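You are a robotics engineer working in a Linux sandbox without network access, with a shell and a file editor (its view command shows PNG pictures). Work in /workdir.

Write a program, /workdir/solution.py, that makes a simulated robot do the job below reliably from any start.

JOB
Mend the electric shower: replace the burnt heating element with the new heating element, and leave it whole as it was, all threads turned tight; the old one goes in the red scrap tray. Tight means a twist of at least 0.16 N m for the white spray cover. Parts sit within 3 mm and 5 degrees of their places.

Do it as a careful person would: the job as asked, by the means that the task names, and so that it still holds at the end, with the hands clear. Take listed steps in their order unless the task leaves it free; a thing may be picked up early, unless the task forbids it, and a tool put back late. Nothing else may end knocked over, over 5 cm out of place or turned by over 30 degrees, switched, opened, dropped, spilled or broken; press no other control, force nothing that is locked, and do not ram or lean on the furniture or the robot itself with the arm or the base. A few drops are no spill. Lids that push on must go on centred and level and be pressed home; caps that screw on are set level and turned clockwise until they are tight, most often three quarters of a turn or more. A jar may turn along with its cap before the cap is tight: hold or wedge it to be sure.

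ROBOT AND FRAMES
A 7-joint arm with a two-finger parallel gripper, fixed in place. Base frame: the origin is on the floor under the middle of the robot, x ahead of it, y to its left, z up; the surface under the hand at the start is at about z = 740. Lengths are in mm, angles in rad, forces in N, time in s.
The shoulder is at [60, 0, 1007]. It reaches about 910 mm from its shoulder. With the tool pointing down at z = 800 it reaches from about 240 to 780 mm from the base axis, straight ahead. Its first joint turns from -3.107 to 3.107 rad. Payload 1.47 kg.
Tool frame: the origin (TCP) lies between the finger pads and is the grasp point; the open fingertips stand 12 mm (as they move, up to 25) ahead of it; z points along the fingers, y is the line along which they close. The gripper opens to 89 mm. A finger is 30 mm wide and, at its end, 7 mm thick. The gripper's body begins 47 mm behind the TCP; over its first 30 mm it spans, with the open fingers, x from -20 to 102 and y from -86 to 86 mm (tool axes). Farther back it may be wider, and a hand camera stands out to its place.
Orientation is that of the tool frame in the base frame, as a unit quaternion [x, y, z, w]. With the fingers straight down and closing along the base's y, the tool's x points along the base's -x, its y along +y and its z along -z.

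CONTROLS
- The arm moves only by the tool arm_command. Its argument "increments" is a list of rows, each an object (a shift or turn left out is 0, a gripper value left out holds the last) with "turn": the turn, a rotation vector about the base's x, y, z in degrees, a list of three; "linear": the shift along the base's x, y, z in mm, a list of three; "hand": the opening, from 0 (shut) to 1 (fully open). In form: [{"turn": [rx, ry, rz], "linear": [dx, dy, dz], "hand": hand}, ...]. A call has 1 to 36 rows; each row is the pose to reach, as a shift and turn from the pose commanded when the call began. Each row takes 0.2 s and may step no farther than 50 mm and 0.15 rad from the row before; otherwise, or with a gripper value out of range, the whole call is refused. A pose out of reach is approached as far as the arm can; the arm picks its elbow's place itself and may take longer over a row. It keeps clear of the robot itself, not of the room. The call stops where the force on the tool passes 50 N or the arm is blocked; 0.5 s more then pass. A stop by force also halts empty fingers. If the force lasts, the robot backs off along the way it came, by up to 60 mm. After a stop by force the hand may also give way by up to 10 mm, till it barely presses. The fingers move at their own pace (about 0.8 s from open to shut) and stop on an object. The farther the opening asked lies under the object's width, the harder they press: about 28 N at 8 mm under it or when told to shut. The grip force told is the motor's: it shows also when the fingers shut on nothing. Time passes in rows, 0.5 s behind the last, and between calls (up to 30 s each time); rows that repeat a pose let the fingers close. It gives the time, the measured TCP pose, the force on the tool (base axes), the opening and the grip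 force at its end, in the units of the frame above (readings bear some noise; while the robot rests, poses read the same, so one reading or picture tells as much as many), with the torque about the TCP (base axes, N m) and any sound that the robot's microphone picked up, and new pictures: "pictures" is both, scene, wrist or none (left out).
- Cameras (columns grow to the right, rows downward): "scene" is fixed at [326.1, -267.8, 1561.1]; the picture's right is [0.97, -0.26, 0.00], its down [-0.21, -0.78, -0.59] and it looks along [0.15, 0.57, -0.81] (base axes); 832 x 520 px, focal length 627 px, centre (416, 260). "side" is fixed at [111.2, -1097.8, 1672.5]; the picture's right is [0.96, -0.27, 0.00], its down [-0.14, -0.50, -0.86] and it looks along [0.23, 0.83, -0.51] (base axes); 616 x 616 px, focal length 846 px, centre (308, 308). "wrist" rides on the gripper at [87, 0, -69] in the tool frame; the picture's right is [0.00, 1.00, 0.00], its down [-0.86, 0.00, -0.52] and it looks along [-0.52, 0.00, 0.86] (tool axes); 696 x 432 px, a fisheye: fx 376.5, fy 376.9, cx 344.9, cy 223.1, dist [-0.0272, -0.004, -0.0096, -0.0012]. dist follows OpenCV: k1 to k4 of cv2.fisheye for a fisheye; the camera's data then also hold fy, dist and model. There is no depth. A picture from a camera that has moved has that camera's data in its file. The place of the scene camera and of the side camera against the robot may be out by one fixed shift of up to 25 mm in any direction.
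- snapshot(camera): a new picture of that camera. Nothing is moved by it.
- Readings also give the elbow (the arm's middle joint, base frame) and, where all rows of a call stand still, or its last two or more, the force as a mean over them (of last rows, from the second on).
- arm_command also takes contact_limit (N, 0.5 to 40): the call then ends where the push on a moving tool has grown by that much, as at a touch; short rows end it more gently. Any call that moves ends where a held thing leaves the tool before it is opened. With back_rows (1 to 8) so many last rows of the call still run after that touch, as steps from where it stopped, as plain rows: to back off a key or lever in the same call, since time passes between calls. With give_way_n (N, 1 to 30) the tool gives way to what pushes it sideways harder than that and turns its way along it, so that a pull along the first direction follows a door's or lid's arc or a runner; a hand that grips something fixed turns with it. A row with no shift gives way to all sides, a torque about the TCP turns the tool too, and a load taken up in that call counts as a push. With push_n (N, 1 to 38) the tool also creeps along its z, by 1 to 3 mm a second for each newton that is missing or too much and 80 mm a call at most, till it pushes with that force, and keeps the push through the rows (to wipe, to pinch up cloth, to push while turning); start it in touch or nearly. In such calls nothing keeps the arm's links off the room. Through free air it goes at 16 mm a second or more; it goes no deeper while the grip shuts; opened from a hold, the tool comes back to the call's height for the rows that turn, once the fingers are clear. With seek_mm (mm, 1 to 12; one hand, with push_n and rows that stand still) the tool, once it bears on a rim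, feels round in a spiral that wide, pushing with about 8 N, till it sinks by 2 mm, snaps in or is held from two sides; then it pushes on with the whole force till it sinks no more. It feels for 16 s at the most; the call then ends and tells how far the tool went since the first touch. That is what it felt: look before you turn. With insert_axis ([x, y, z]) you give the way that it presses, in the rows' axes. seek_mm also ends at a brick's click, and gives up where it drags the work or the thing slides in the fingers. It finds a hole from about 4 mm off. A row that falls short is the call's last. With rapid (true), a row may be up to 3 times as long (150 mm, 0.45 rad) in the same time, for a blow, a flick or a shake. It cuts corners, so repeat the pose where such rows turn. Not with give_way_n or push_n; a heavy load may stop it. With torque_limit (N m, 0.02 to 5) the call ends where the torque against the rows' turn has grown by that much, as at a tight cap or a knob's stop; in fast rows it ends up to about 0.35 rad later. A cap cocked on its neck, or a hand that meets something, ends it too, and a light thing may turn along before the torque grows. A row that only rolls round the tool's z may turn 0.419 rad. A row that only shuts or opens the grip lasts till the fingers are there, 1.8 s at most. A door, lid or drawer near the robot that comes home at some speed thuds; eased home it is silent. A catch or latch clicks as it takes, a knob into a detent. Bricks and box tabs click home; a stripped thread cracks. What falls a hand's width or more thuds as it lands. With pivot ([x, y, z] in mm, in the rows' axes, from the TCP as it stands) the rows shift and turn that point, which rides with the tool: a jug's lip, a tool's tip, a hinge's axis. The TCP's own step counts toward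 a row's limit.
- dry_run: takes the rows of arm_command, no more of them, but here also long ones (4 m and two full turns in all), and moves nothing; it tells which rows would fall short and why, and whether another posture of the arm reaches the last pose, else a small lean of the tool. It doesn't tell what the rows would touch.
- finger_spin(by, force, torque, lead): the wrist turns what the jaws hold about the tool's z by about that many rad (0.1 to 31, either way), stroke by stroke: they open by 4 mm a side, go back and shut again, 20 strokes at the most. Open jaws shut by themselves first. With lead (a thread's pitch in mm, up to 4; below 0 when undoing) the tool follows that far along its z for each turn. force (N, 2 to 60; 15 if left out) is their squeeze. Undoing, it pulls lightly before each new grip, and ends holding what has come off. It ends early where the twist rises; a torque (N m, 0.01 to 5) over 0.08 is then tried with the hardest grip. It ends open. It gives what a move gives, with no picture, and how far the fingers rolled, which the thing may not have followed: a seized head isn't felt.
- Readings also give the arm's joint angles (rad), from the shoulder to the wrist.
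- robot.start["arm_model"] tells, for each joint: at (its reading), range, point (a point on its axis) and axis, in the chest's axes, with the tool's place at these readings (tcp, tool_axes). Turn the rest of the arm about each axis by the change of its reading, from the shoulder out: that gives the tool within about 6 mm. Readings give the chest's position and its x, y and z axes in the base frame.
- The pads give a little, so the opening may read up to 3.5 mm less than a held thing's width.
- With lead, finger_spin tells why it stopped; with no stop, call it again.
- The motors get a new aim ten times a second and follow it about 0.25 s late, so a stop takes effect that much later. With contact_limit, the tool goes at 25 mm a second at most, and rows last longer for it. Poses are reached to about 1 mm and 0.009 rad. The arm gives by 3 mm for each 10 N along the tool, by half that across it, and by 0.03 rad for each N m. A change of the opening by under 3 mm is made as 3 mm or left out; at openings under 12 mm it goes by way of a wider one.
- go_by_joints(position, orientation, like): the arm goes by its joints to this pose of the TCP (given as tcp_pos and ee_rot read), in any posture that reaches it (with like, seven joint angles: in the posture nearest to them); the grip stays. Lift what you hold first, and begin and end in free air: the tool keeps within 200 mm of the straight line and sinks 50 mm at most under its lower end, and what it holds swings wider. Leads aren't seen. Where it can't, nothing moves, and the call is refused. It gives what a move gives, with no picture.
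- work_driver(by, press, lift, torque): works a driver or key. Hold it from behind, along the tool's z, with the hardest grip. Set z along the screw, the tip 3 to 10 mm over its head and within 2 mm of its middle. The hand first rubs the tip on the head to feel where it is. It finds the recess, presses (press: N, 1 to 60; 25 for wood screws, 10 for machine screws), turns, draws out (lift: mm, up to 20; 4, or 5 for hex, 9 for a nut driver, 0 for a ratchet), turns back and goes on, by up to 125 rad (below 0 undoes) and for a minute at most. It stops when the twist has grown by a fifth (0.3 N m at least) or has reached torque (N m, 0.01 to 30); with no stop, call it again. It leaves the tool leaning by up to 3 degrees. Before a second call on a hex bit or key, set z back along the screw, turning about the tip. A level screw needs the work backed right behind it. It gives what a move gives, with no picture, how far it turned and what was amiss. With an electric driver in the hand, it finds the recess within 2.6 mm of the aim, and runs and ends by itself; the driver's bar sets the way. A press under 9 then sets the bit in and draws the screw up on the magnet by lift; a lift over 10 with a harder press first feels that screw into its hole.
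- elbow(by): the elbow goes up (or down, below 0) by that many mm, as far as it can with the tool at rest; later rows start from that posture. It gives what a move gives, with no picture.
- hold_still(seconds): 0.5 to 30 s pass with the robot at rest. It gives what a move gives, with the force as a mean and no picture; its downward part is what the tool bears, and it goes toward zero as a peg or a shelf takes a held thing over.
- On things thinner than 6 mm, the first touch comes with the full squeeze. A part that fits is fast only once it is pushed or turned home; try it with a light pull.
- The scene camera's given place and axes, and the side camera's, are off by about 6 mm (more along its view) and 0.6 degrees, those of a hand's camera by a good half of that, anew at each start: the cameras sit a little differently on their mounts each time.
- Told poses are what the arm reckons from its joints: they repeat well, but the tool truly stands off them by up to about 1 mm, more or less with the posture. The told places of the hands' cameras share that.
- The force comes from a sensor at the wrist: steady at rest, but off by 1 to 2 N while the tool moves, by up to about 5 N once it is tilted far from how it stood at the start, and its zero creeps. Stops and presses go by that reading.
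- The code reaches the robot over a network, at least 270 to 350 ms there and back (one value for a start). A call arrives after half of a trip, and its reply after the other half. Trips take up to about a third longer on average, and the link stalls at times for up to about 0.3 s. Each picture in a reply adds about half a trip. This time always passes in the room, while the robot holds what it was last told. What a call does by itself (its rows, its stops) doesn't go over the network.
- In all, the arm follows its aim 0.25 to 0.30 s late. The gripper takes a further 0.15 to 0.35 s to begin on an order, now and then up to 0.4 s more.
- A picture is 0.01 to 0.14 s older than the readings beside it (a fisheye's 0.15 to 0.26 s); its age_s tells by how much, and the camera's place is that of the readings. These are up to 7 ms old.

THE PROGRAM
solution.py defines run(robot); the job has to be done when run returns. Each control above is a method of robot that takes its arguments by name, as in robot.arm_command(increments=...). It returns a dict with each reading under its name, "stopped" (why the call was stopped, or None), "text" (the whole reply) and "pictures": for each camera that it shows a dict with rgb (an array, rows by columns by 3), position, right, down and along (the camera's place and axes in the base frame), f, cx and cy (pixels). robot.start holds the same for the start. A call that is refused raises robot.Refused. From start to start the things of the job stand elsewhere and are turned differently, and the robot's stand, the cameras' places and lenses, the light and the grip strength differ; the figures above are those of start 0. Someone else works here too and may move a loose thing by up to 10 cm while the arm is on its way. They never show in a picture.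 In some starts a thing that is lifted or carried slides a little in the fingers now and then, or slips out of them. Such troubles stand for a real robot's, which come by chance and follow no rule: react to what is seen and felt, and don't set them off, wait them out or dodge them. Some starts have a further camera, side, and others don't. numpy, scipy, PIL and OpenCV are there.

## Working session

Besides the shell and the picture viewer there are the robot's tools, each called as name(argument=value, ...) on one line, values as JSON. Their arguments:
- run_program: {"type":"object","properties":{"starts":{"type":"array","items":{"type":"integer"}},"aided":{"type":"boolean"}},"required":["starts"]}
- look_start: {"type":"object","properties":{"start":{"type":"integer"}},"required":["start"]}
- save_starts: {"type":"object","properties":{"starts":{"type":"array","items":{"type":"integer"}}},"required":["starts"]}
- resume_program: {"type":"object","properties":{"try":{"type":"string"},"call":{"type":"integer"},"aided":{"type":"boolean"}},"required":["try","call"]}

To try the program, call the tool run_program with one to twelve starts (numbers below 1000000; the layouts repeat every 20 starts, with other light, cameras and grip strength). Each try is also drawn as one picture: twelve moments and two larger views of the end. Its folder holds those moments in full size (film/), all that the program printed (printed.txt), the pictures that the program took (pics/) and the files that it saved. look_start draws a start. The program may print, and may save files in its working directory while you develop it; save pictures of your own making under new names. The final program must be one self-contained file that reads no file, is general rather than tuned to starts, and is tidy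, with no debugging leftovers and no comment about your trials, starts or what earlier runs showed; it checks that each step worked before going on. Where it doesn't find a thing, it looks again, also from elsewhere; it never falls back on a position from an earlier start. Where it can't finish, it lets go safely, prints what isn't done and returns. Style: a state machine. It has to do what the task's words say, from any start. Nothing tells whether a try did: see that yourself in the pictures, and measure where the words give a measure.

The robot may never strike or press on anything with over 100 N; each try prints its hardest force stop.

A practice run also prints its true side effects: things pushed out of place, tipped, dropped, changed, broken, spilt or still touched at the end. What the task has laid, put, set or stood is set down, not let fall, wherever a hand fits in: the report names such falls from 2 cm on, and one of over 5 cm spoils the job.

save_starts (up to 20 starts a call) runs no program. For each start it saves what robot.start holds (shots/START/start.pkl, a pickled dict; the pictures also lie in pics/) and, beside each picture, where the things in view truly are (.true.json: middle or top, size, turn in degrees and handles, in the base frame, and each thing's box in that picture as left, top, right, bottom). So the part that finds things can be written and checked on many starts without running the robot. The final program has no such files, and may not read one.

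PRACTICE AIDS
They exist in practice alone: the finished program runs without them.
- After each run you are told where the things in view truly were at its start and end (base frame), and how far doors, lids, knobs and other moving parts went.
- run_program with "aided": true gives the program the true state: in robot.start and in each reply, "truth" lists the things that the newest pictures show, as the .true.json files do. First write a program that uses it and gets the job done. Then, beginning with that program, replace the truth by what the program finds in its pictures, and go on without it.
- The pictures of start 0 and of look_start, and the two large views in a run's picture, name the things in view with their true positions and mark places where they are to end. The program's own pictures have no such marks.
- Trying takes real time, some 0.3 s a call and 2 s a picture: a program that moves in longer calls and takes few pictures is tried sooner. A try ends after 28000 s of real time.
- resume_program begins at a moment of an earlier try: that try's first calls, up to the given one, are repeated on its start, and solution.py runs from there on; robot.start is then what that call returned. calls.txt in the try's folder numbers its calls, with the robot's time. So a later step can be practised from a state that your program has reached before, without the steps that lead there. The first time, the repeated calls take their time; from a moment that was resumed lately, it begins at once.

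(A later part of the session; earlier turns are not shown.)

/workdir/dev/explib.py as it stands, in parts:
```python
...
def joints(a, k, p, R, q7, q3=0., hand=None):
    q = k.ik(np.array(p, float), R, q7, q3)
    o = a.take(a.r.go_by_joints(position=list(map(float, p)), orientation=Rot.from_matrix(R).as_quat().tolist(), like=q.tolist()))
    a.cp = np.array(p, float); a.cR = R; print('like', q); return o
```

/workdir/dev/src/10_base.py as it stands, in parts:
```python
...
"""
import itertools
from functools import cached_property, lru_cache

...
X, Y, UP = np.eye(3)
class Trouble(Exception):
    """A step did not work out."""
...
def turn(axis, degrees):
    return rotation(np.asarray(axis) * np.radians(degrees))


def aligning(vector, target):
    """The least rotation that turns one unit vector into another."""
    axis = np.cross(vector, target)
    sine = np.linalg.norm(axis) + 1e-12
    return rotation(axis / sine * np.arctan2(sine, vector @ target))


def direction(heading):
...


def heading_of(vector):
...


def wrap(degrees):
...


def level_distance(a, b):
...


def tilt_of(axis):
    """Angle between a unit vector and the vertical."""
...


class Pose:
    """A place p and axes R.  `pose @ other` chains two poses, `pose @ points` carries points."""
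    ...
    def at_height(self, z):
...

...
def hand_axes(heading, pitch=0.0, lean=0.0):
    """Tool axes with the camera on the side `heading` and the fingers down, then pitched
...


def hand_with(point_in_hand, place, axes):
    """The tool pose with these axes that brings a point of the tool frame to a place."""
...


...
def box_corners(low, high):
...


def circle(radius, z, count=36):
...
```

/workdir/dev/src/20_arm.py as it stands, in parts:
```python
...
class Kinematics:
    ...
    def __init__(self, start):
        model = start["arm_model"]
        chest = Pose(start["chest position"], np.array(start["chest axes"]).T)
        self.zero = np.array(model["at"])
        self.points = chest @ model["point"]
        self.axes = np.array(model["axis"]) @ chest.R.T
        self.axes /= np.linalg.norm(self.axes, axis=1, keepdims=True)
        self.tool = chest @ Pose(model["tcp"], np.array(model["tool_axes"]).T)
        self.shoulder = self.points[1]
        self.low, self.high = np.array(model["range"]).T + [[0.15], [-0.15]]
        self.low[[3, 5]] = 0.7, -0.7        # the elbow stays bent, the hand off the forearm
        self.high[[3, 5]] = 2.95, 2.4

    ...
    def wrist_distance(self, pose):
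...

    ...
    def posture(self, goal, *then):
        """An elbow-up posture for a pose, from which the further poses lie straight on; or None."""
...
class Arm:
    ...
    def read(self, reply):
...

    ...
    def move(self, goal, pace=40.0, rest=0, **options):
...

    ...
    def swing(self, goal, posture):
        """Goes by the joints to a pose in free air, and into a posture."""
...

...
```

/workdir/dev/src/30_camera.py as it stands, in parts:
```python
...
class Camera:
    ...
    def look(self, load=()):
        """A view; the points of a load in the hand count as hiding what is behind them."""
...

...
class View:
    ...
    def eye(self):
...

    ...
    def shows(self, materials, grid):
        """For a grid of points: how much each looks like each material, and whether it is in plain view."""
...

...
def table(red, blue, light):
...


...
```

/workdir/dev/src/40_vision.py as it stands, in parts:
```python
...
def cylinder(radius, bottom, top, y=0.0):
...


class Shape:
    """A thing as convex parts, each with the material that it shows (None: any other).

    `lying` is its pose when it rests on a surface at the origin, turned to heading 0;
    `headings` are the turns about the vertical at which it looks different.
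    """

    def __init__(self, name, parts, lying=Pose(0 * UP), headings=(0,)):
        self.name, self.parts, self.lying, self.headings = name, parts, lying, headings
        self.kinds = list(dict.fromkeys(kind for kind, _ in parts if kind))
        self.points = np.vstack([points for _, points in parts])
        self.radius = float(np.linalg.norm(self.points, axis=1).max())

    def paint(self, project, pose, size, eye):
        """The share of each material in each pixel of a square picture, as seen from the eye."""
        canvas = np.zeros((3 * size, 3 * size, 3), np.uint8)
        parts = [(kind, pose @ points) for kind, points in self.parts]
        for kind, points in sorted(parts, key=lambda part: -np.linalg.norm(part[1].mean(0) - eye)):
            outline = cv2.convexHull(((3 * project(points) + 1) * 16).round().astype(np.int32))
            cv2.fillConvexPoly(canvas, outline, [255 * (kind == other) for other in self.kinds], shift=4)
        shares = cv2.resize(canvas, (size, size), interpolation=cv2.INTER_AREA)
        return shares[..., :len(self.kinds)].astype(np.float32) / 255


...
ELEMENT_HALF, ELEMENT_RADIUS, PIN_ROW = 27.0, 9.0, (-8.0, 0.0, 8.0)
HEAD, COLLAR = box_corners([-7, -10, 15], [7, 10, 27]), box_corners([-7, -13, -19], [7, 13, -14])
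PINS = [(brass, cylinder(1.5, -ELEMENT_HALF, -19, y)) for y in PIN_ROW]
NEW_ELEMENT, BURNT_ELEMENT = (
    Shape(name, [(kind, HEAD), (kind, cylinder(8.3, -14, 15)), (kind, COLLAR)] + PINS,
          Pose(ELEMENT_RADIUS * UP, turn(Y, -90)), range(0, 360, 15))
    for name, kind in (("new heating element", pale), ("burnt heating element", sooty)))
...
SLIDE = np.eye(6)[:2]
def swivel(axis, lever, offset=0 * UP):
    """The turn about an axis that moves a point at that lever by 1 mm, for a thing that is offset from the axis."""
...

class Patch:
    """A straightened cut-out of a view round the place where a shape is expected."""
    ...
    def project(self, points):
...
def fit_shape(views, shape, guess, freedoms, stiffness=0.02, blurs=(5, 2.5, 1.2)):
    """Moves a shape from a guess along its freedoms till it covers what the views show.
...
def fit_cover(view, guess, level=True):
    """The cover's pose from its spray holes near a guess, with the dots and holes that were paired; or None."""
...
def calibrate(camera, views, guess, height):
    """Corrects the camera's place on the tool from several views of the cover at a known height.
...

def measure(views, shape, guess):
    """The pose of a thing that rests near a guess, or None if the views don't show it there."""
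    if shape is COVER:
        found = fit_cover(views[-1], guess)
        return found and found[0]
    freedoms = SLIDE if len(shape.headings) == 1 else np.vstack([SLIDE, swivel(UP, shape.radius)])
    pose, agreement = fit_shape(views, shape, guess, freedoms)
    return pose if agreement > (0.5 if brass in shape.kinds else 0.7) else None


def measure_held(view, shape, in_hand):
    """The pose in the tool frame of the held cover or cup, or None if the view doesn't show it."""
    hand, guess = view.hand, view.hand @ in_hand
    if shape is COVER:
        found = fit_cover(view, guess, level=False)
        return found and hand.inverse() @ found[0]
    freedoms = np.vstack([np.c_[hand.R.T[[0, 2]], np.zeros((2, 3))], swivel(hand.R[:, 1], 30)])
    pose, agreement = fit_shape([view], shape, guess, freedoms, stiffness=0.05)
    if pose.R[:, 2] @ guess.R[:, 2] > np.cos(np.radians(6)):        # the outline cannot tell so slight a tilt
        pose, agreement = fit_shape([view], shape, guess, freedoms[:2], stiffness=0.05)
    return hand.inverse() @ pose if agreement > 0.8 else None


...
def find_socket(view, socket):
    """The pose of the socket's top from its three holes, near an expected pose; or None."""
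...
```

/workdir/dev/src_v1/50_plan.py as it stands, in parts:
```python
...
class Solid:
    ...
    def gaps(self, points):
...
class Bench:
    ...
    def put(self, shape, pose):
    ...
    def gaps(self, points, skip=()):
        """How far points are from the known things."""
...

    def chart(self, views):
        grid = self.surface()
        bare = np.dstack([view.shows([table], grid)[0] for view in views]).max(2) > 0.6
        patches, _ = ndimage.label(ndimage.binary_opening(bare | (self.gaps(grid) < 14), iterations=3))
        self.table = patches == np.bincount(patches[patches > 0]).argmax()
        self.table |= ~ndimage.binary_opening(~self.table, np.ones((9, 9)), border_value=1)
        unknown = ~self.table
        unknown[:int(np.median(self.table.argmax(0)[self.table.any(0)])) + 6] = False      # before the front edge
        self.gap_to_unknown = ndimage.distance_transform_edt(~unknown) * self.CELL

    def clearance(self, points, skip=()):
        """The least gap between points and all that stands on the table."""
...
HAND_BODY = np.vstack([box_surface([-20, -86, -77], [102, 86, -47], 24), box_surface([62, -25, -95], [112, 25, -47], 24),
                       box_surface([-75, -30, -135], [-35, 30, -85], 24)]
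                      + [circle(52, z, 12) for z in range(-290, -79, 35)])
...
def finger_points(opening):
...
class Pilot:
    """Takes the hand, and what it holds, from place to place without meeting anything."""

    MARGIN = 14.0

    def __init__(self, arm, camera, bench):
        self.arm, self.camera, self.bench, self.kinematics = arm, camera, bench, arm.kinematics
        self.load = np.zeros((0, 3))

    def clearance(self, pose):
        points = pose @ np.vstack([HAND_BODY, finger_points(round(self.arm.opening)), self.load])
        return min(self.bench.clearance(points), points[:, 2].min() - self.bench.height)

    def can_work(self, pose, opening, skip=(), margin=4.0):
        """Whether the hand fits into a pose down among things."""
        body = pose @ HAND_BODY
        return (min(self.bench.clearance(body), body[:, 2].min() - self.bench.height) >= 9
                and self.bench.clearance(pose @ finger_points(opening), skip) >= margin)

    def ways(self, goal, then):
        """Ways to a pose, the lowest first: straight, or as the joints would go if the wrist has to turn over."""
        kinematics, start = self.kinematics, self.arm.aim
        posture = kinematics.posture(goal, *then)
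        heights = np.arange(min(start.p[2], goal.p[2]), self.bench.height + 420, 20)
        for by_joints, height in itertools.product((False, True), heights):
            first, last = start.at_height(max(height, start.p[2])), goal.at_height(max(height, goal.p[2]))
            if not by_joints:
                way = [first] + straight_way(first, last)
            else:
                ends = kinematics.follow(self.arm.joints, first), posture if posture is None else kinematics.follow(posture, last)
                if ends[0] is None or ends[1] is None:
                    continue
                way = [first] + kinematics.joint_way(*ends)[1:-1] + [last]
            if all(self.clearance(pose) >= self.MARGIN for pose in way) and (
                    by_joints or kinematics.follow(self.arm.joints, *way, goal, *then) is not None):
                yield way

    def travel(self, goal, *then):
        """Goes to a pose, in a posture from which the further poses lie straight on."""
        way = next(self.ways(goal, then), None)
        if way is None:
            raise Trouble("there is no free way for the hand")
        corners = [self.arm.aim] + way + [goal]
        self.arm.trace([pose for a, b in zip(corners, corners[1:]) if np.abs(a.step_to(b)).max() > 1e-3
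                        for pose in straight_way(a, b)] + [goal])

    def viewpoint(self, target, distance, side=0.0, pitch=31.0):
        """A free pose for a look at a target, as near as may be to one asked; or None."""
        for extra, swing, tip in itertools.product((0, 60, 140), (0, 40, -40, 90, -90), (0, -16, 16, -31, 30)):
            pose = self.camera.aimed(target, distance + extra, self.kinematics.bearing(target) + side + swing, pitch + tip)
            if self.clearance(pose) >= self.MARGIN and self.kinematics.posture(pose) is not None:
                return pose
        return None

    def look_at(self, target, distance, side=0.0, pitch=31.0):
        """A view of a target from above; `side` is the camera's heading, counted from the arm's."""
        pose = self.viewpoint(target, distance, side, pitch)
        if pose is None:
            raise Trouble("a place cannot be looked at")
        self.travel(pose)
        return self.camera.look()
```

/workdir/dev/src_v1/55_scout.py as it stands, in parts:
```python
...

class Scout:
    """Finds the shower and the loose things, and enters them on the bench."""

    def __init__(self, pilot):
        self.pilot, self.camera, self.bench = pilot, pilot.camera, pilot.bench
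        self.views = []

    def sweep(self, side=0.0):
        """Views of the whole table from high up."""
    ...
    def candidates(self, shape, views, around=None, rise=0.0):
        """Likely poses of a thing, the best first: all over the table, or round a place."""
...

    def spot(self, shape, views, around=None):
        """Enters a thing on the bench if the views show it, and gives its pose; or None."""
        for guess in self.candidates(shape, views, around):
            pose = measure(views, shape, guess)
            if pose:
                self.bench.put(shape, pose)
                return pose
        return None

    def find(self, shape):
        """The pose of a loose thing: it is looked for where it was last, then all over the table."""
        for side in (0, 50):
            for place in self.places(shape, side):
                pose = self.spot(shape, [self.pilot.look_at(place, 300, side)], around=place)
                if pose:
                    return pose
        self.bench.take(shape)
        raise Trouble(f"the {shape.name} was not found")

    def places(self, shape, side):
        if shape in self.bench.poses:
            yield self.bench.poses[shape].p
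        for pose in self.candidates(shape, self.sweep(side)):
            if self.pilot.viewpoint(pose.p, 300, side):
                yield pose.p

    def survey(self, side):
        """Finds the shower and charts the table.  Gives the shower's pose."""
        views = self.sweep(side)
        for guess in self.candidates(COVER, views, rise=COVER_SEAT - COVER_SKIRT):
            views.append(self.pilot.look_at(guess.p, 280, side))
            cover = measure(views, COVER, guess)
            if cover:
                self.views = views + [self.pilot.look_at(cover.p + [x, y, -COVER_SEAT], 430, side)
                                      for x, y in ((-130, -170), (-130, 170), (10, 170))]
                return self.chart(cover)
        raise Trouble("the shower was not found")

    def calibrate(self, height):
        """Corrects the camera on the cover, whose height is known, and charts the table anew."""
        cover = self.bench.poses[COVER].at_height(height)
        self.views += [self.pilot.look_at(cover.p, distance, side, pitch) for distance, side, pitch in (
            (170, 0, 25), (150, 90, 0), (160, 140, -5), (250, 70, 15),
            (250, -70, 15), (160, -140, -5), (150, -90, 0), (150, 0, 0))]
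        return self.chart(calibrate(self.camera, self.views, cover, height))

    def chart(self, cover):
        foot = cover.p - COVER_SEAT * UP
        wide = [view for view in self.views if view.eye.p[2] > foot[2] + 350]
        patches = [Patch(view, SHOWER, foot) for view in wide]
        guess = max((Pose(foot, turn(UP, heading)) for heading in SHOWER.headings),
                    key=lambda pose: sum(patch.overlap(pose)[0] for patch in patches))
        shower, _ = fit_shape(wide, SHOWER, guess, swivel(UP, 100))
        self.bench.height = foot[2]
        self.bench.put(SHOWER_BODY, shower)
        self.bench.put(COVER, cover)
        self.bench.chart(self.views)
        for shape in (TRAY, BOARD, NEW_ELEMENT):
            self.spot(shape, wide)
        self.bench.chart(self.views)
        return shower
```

```bash
cd /workdir/dev; python3 - <<'E'
def sub(f, old, new):
    s=open(f).read(); assert s.count(old)==1, (f, old, s.count(old)); open(f,'w').write(s.replace(old,new))
f='src/40_vision.py'
s=open(f).read()
a=s.index('class Shape:'); b=s.index('    def paint(')
s=s[:a]+'''class Shape:
    """A thing as convex parts, each with the material that it shows (None: any other).

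    `rests` are the ways in which it can lie flat, the usual one first: the direction that is then up, and
    the height of its origin.  `headings` are the turns at which it then looks different, and `tilts`
    those at which its z may point when it has fallen.
    """

    def __init__(self, name, parts, rests=((UP, 0.0),), headings=(0,), tilts=(0,)):
        self.name, self.parts, self.rests, self.headings, self.tilts = name, parts, rests, headings, tilts
        self.lying = Pose(rests[0][1] * UP, aligning(rests[0][0], UP))
        self.kinds = list(dict.fromkeys(kind for kind, _ in parts if kind))
        self.points = np.vstack([points for _, points in parts])
        self.radius = float(np.linalg.norm(self.points, axis=1).max())

'''+s[b:]
a=s.index('NEW_ELEMENT, BURNT_ELEMENT = ('); b=s.index('SLIDE = ')
s=s[:a]+'''NEW_ELEMENT, BURNT_ELEMENT = ELEMENTS = [
    Shape(name, [(kind, HEAD), (kind, cylinder(8.3, -14, 15)), (kind, COLLAR)] + PINS,
          [(X, ELEMENT_RADIUS), (-X, ELEMENT_RADIUS), (Y, 12.0), (-Y, 12.0)], range(0, 360, 15), (65, 90, 115))
    for name, kind in (("new heating element", pale), ("burnt heating element", sooty))]
PLUG = Shape("pins", [(kind, points + 23 * UP) for kind, points in PINS + [(None, COLLAR)]])
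# The cup's z points to its closed end.
CUP_RADIUS, CUP_HALF = 23.6, 31.0
CUP = Shape("blue cup", [(blue_plastic, cylinder(CUP_RADIUS, -CUP_HALF, CUP_HALF))],
            [(UP, CUP_HALF), (X, 24.5), (-X, 24.5), (-UP, CUP_HALF)], tilts=(0, 30, 60, 90))
# The cover's origin lies in the plane of its outer ring of spray holes.
COVER_RADIUS, COVER_SKIRT, KNOB_RADIUS, KNOB_TOP = 56.5, 77.0, 20.0, 18.0
SKIRT, KNOB = cylinder(COVER_RADIUS, -COVER_SKIRT, -3), cylinder(KNOB_RADIUS, 2, KNOB_TOP)
COVER = Shape("spray cover", [(None, SKIRT), (white, cylinder(52, -1, 0)), (None, KNOB)],
              [(UP, COVER_SKIRT), (X, COVER_RADIUS), (-X, COVER_RADIUS)], tilts=(0, 15, 30))
FALLEN_COVER = Shape("spray cover", [(grey, SKIRT), (grey, KNOB)], COVER.rests[1:], range(0, 360, 30), (60, 90))
TRAY = Shape("scrap tray", [(red_plastic, box_corners([-64, -44, -14], [64, 44, 14]))], [(UP, 14.0)], range(0, 180, 10))
BOARD = Shape("element board", [(wood, box_corners([-65, -25, -9], [65, 25, 9]))], [(UP, 9.0)], range(0, 180, 10))
# The shower's origin lies on its axis at the height of the table; its pipe points along its x.
PLATE_TOP, SOCKET_TOP, COVER_SEAT = 70.0, 79.0, 139.0
SEATS = {BURNT_ELEMENT: 98.0, NEW_ELEMENT: 98.0, CUP: 101.0, COVER: COVER_SEAT}
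BASE = [(wood, box_corners([-65, -85, 0], [105, 85, 16])), (wood, box_corners([-18, -75, 16], [18, 75, 43]))]
SHOWER = Shape("shower", BASE + [(None, cylinder(COVER_RADIUS, 35, COVER_SEAT))], headings=range(0, 360, 6))
SHOWER_BODY = Shape("shower body", BASE + [(None, cylinder(COVER_RADIUS, 16, PLATE_TOP)),
                                           (None, cylinder(22, PLATE_TOP, SOCKET_TOP)),
                                           (None, box_corners([0, -15, 16], [115, 15, 62]))])

'''+s[b:]
a=s.index('\n\ndef measure(views'); b=s.index('def measure_held(')
s=s[:a]+'''
# ---------------------------------------------------------------- the poses of the parts

def measure(views, shape, guess):
    """The pose of a thing that rests as in a guess and near it, or None if the views don't show it there."""
    tilt = tilt_of(guess.R[:, 2])
    if shape is COVER and tilt < 45:
        found = fit_cover(views[-1], guess, level=tilt < 1)
        return found and found[0]
    freedoms = np.vstack([SLIDE, swivel(UP, shape.radius)])
    pose, agreement = fit_shape(views, FALLEN_COVER if shape is COVER else shape, guess, freedoms)
    return pose if agreement > least_agreement(shape) else None


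def least_agreement(shape):
    return 0.5 if shape in ELEMENTS else 0.7


def lumps(views, material, size, floor):
    """The middles of lumps of a material on which the views agree, in the room over a place on the table."""
    cell = max(3.0, size / 12)
    cells = int(240 / cell), int(240 / cell), int(min(60 + 2 * size, 190) / cell) + 12
    grid = floor + (np.moveaxis(np.indices(cells), 0, 3) - [cells[0] / 2, cells[1] / 2, 0]) * cell
    density, watchers = np.ones(cells), np.zeros(cells)
    for view in views:
        seen, clear = (image.reshape(cells) for image in view.shows([material], grid.reshape(cells[0], -1, 3)))
        density = np.minimum(density, np.where(clear, ndimage.gaussian_filter(seen, 0.3 * size / cell), 1))
        watchers += clear
    density *= watchers >= 2
    peaks = np.argwhere((density > 0.08) & (density == ndimage.maximum_filter(density, int(2 * size / cell))))
    return [grid[tuple(peak)] for peak in sorted(peaks, key=lambda peak: -density[tuple(peak)])[:3]]


def recognise(views, shape, floor):
    """The pose of a part that lies in any way near a place on the table, or None."""
    mark = np.vstack([points for kind, points in shape.parts if kind is shape.kinds[-1]])
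    rolls = (0, 90) if shape in ELEMENTS else (0,)
    attitudes = [turn(UP, heading) @ turn(Y, -tilt) @ turn(UP, roll)
                 for tilt in shape.tilts for heading in range(0, 360 if tilt else 1, 15) for roll in rolls]
    for middle in lumps(views, shape.kinds[-1], np.ptp(mark, axis=0).mean(), floor):
        patches = [Patch(view, shape, middle, margin=30.0) for view in views]

        def mismatch(pose):
            return sum(np.square(patch.mismatch(pose, 1.5)).sum() for patch in patches)

        guesses = sorted((hand_with(mark.mean(0), middle, axes) for axes in attitudes), key=mismatch)
        fits = []
        for guess in guesses[:3]:
            swivels = [swivel(axis, shape.radius) for axis in guess.R.T[:1 + len(rolls)]]
            fits.append(fit_shape(views, shape, guess, np.vstack([np.eye(6)[:3]] + swivels)))
        pose, agreement = min(fits, key=lambda fit: mismatch(fit[0]))
        if shape is COVER:
            found = fit_cover(views[0], pose, level=False)
            pose, agreement = (found[0], 1.0) if found else (pose, 0.0)
        if agreement > least_agreement(shape):
            return settled(views, shape, pose, floor[2])
    return None


def settled(views, shape, pose, height):
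    """A pose made exact if it is nearly one of lying flat on the table."""
    for up, rise in shape.rests:
        if tilt_of(pose.R @ up) < (4 if shape is COVER else 25) and abs(pose.p[2] - height - rise) < 3.5:
            return measure(views[::-1], shape, Pose(pose.p, aligning(pose.R @ up, UP) @ pose.R).at_height(height + rise)) or pose
    return pose


def unevenness(view, face):
    """How much the brightness varies over an end of the cup: little on the closed one."""
    pixels = view.project(face @ np.vstack([circle(radius, 0) for radius in (4, 8, 12, 16, 20)]))
    return float(np.std(ndimage.map_coordinates(view.colour[..., 2], pixels.T[::-1], order=1)))


'''+s[b:]
open(f,'w').write(s)

f='src/50_plan.py'
sub(f,'''    def chart(self, views):''','''    def floor(self, point, skip=()):
        """The height of the surface under a point."""
        return max([self.height] + [solid.top for shape, solids in self.solids.items() if shape not in skip for solid in solids
                                    if solid.top < point[2] and solid.gaps(point * [1, 1, 0]) < 0])

    def chart(self, views):''')
sub(f,'''    MARGIN = 14.0
''','''    MARGIN = 14.0
    LOOSE = 92.0        # loose things may have been moved: long ways lead over the tallest of them
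''')
sub(f,'''    def clearance(self, pose):
        points = pose @ np.vstack([HAND_BODY, finger_points(round(self.arm.opening)), self.load])
        return min(self.bench.clearance(points), points[:, 2].min() - self.bench.height)

    def can_work(self, pose, opening, skip=(), margin=4.0):
        """Whether the hand fits into a pose down among things."""
        body = pose @ HAND_BODY
        return (min(self.bench.clearance(body), body[:, 2].min() - self.bench.height) >= 9
                and self.bench.clearance(pose @ finger_points(opening), skip) >= margin)
''','''    def clearance(self, pose, floor=0.0):
        points = pose @ np.vstack([HAND_BODY, finger_points(round(self.arm.opening)), self.load])
        return min(self.bench.clearance(points), points[:, 2].min() - self.bench.height - floor)

    def can_work(self, grasp, skip, margin=1.5, room=9.0):
        """Whether the arm reaches a grasp, with a margin round the fingers and room round the hand."""
        body = grasp.pose @ HAND_BODY
        return (body[:, 2].min() - self.bench.height >= 9 and self.bench.clearance(body, skip) >= room
                and self.bench.clearance(grasp.pose @ finger_points(grasp.opening), skip) >= margin
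                and self.kinematics.posture(grasp.hover, grasp.pose) is not None)

    def is_cramped(self, pose):
        """Whether the arm has to fold up so far for a pose that it may go over into an awkward posture."""
        return self.kinematics.wrist_distance(pose) < 370
''')
sub(f,'''        heights = np.arange(min(start.p[2], goal.p[2]), self.bench.height + 420, 20)
''','''        heights = np.arange(min(start.p[2], goal.p[2]), self.bench.height + 420, 10)
        floor = self.LOOSE if level_distance(start.p, goal.p) > 40 else 0.0
''')
sub(f,"if all(self.clearance(pose) >= self.MARGIN for pose in way) and (","if all(self.clearance(pose, floor) >= self.MARGIN for pose in way) and (")
sub(f,'''    def travel(self, goal, *then):
        """Goes to a pose, in a posture from which the further poses lie straight on."""
        way = next(self.ways(goal, then), None)
        if way is None:
''','''    def unwind(self):
        """Brings the arm back into its usual posture, high over the table."""
        arm, bearing = self.arm, np.clip(self.kinematics.bearing(self.arm.pose.p), -60, 60)
        place = np.r_[self.kinematics.shoulder[:2], self.bench.height + 370] + 490 * direction(bearing)
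        arm.move(arm.aim.at_height(max(arm.aim.p[2], place[2] - 40)))
        with contextlib.suppress(Trouble):
            arm.move(Pose(place, aligning(arm.aim.R[:, 2], -UP) @ arm.aim.R))
        home = Pose(place, hand_axes(bearing))
        arm.swing(home, self.kinematics.posture(home))

    def travel(self, goal, *then):
        """Goes to a pose, in a posture from which the further poses lie straight on."""
        awkward = abs(self.arm.joints[2]) > 1.0 and not self.arm.holding and level_distance(self.arm.aim.p, goal.p) > 40
        way = None if awkward else next(self.ways(goal, then), None)
        if way is None:
            self.unwind()
            way = next(self.ways(goal, then), None)
        if way is None:
''')
sub(f,"            if self.clearance(pose) >= self.MARGIN and self.kinematics.posture(pose) is not None:",
"""            if (self.clearance(pose, self.LOOSE) >= self.MARGIN and self.kinematics.wrist_distance(pose) > 290
                    and self.kinematics.posture(pose) is not None):""")
sub(f,"        return self.camera.look()\n","        return self.camera.look(self.load)\n")
sub('src/10_base.py','import itertools\n','import contextlib\nimport itertools\n')
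sub('src/20_arm.py','self.high[[3, 5]] = 2.95, 2.4','self.high[[3, 5]] = 3.03, 2.4')

f='src/55_scout.py'
s=open(f).read()
a=s.index('    def spot('); b=s.index('    def survey(')
s=s[:a]+'''    def spot(self, shape, views, around=None):
        """The pose of a thing that the views show resting in its usual way, or None."""
        return next(filter(None, (measure(views, shape, guess) for guess in self.candidates(shape, views, around))), None)

    def find(self, shape):
        """The pose of a loose thing: it is looked for where it was last, then all over the table."""
        for side in (0, 50):
            for place in self.places(shape, side):
                pose = self.examine(shape, place, side)
                if pose and shape is not TRAY and level_distance(pose.p, place) > 50:
                    pose = self.examine(shape, pose.p, side) or pose
                if pose:
                    self.bench.put(shape, pose)
                    return pose
        raise Trouble(f"the {shape.name} was not found")

    def places(self, shape, side):
        if shape in self.bench.poses:
            yield self.bench.poses[shape].p
        views = self.sweep(side)
        for guise in guises(shape):
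            yield from (pose.p for pose in self.candidates(guise, views) if self.pilot.viewpoint(pose.p, 300, side))

    def examine(self, shape, place, side):
        """The pose of a thing near a place, or None."""
        floor, distance = np.r_[place[:2], self.bench.height], 200 + 1.2 * shape.radius
        target = floor + (PLATE_TOP if level_distance(place, self.shower.p) < 90 else shape.radius / 2) * UP
        views = [self.pilot.look_at(target, distance, side)]
        if shape is TRAY:
            return self.spot(shape, views, around=place)
        views += [self.pilot.look_at(target, distance, side + swing, 0) for swing in (70, -70)]
        pose = next(filter(None, (recognise(views, guise, floor) for guise in guises(shape))), None)
        if pose and shape is CUP:
            return self.tell_ends(pose)
        if not pose and shape in ELEMENTS and level_distance(place, self.shower.p) < 30 and not self.socket_is_empty():
            return self.shower @ Pose(SEATS[shape] * UP)
        return pose

    def tell_ends(self, cup):
        """The cup's pose with its z to the closed end, from a look at one of the ends."""
        bearing, other_way = self.pilot.kinematics.bearing(cup.p), Pose(0 * UP, turn(X, 180))
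        if cup.R[:, 2] @ (direction(bearing) + 2 * UP) < 0:
            cup = cup @ other_way
        face, tilt = cup @ Pose(CUP_HALF * UP), tilt_of(cup.R[:, 2])
        side = wrap(heading_of(cup.R[:, 2]) - bearing) if tilt > 45 else 0
        return cup @ other_way if unevenness(self.pilot.look_at(face.p, 220, side, 31 - tilt / 2), face) > 0.1 else cup

    def socket_is_empty(self):
        socket = self.shower @ Pose(SOCKET_TOP * UP)
        return find_socket(self.pilot.look_at(socket.p, 180), socket) is not None

'''+s[b:]
s=s.replace('''        self.views = []

    def sweep''','''        self.views, self.shower = [], None

    def sweep''')
s=s.replace('''        """Finds the shower and charts the table.  Gives the shower's pose."""''','''        """Finds the shower and charts the table."""''')
s=s.replace('''        return self.chart(calibrate(''','''        self.chart(calibrate(''')
s=s.replace('''                return self.chart(cover)
''','''                self.chart(cover)
                return
''')
a=s.index('        shower, _ = fit_shape')
s=s[:a]+'''        self.shower, _ = fit_shape(wide, SHOWER, guess, swivel(UP, 100))
        self.bench.height = foot[2]
        self.bench.put(SHOWER_BODY, self.shower)
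        self.bench.put(COVER, cover)
        self.bench.chart(self.views)
        for shape in (TRAY, BOARD, NEW_ELEMENT):
            pose = self.spot(shape, wide)
            if pose:
                self.bench.put(shape, pose)
        self.bench.chart(self.views)
'''
s=s.replace('''class Scout:''','''def guises(shape):
    return (COVER, FALLEN_COVER) if shape is COVER else (shape,)


class Scout:''')
open(f,'w').write(s)
E
sed -n '/^def calibrate/,/^def measure(/p' src/40_vision.py | tail -12
```

```text
        return np.concatenate(misses + [x[3:6] / 10, x[6:] / 0.02])

    fit = least_squares(errors, np.zeros(9), loss="soft_l1", f_scale=0.5, x_scale="jac")
    if np.median(np.abs(errors(fit.x))) > 1.5:
        camera.mount = told
        raise Trouble("the views of the cover disagree")
    return cover(fit.x)


# ---------------------------------------------------------------- the poses of the parts

def measure(views, shape, guess):
```

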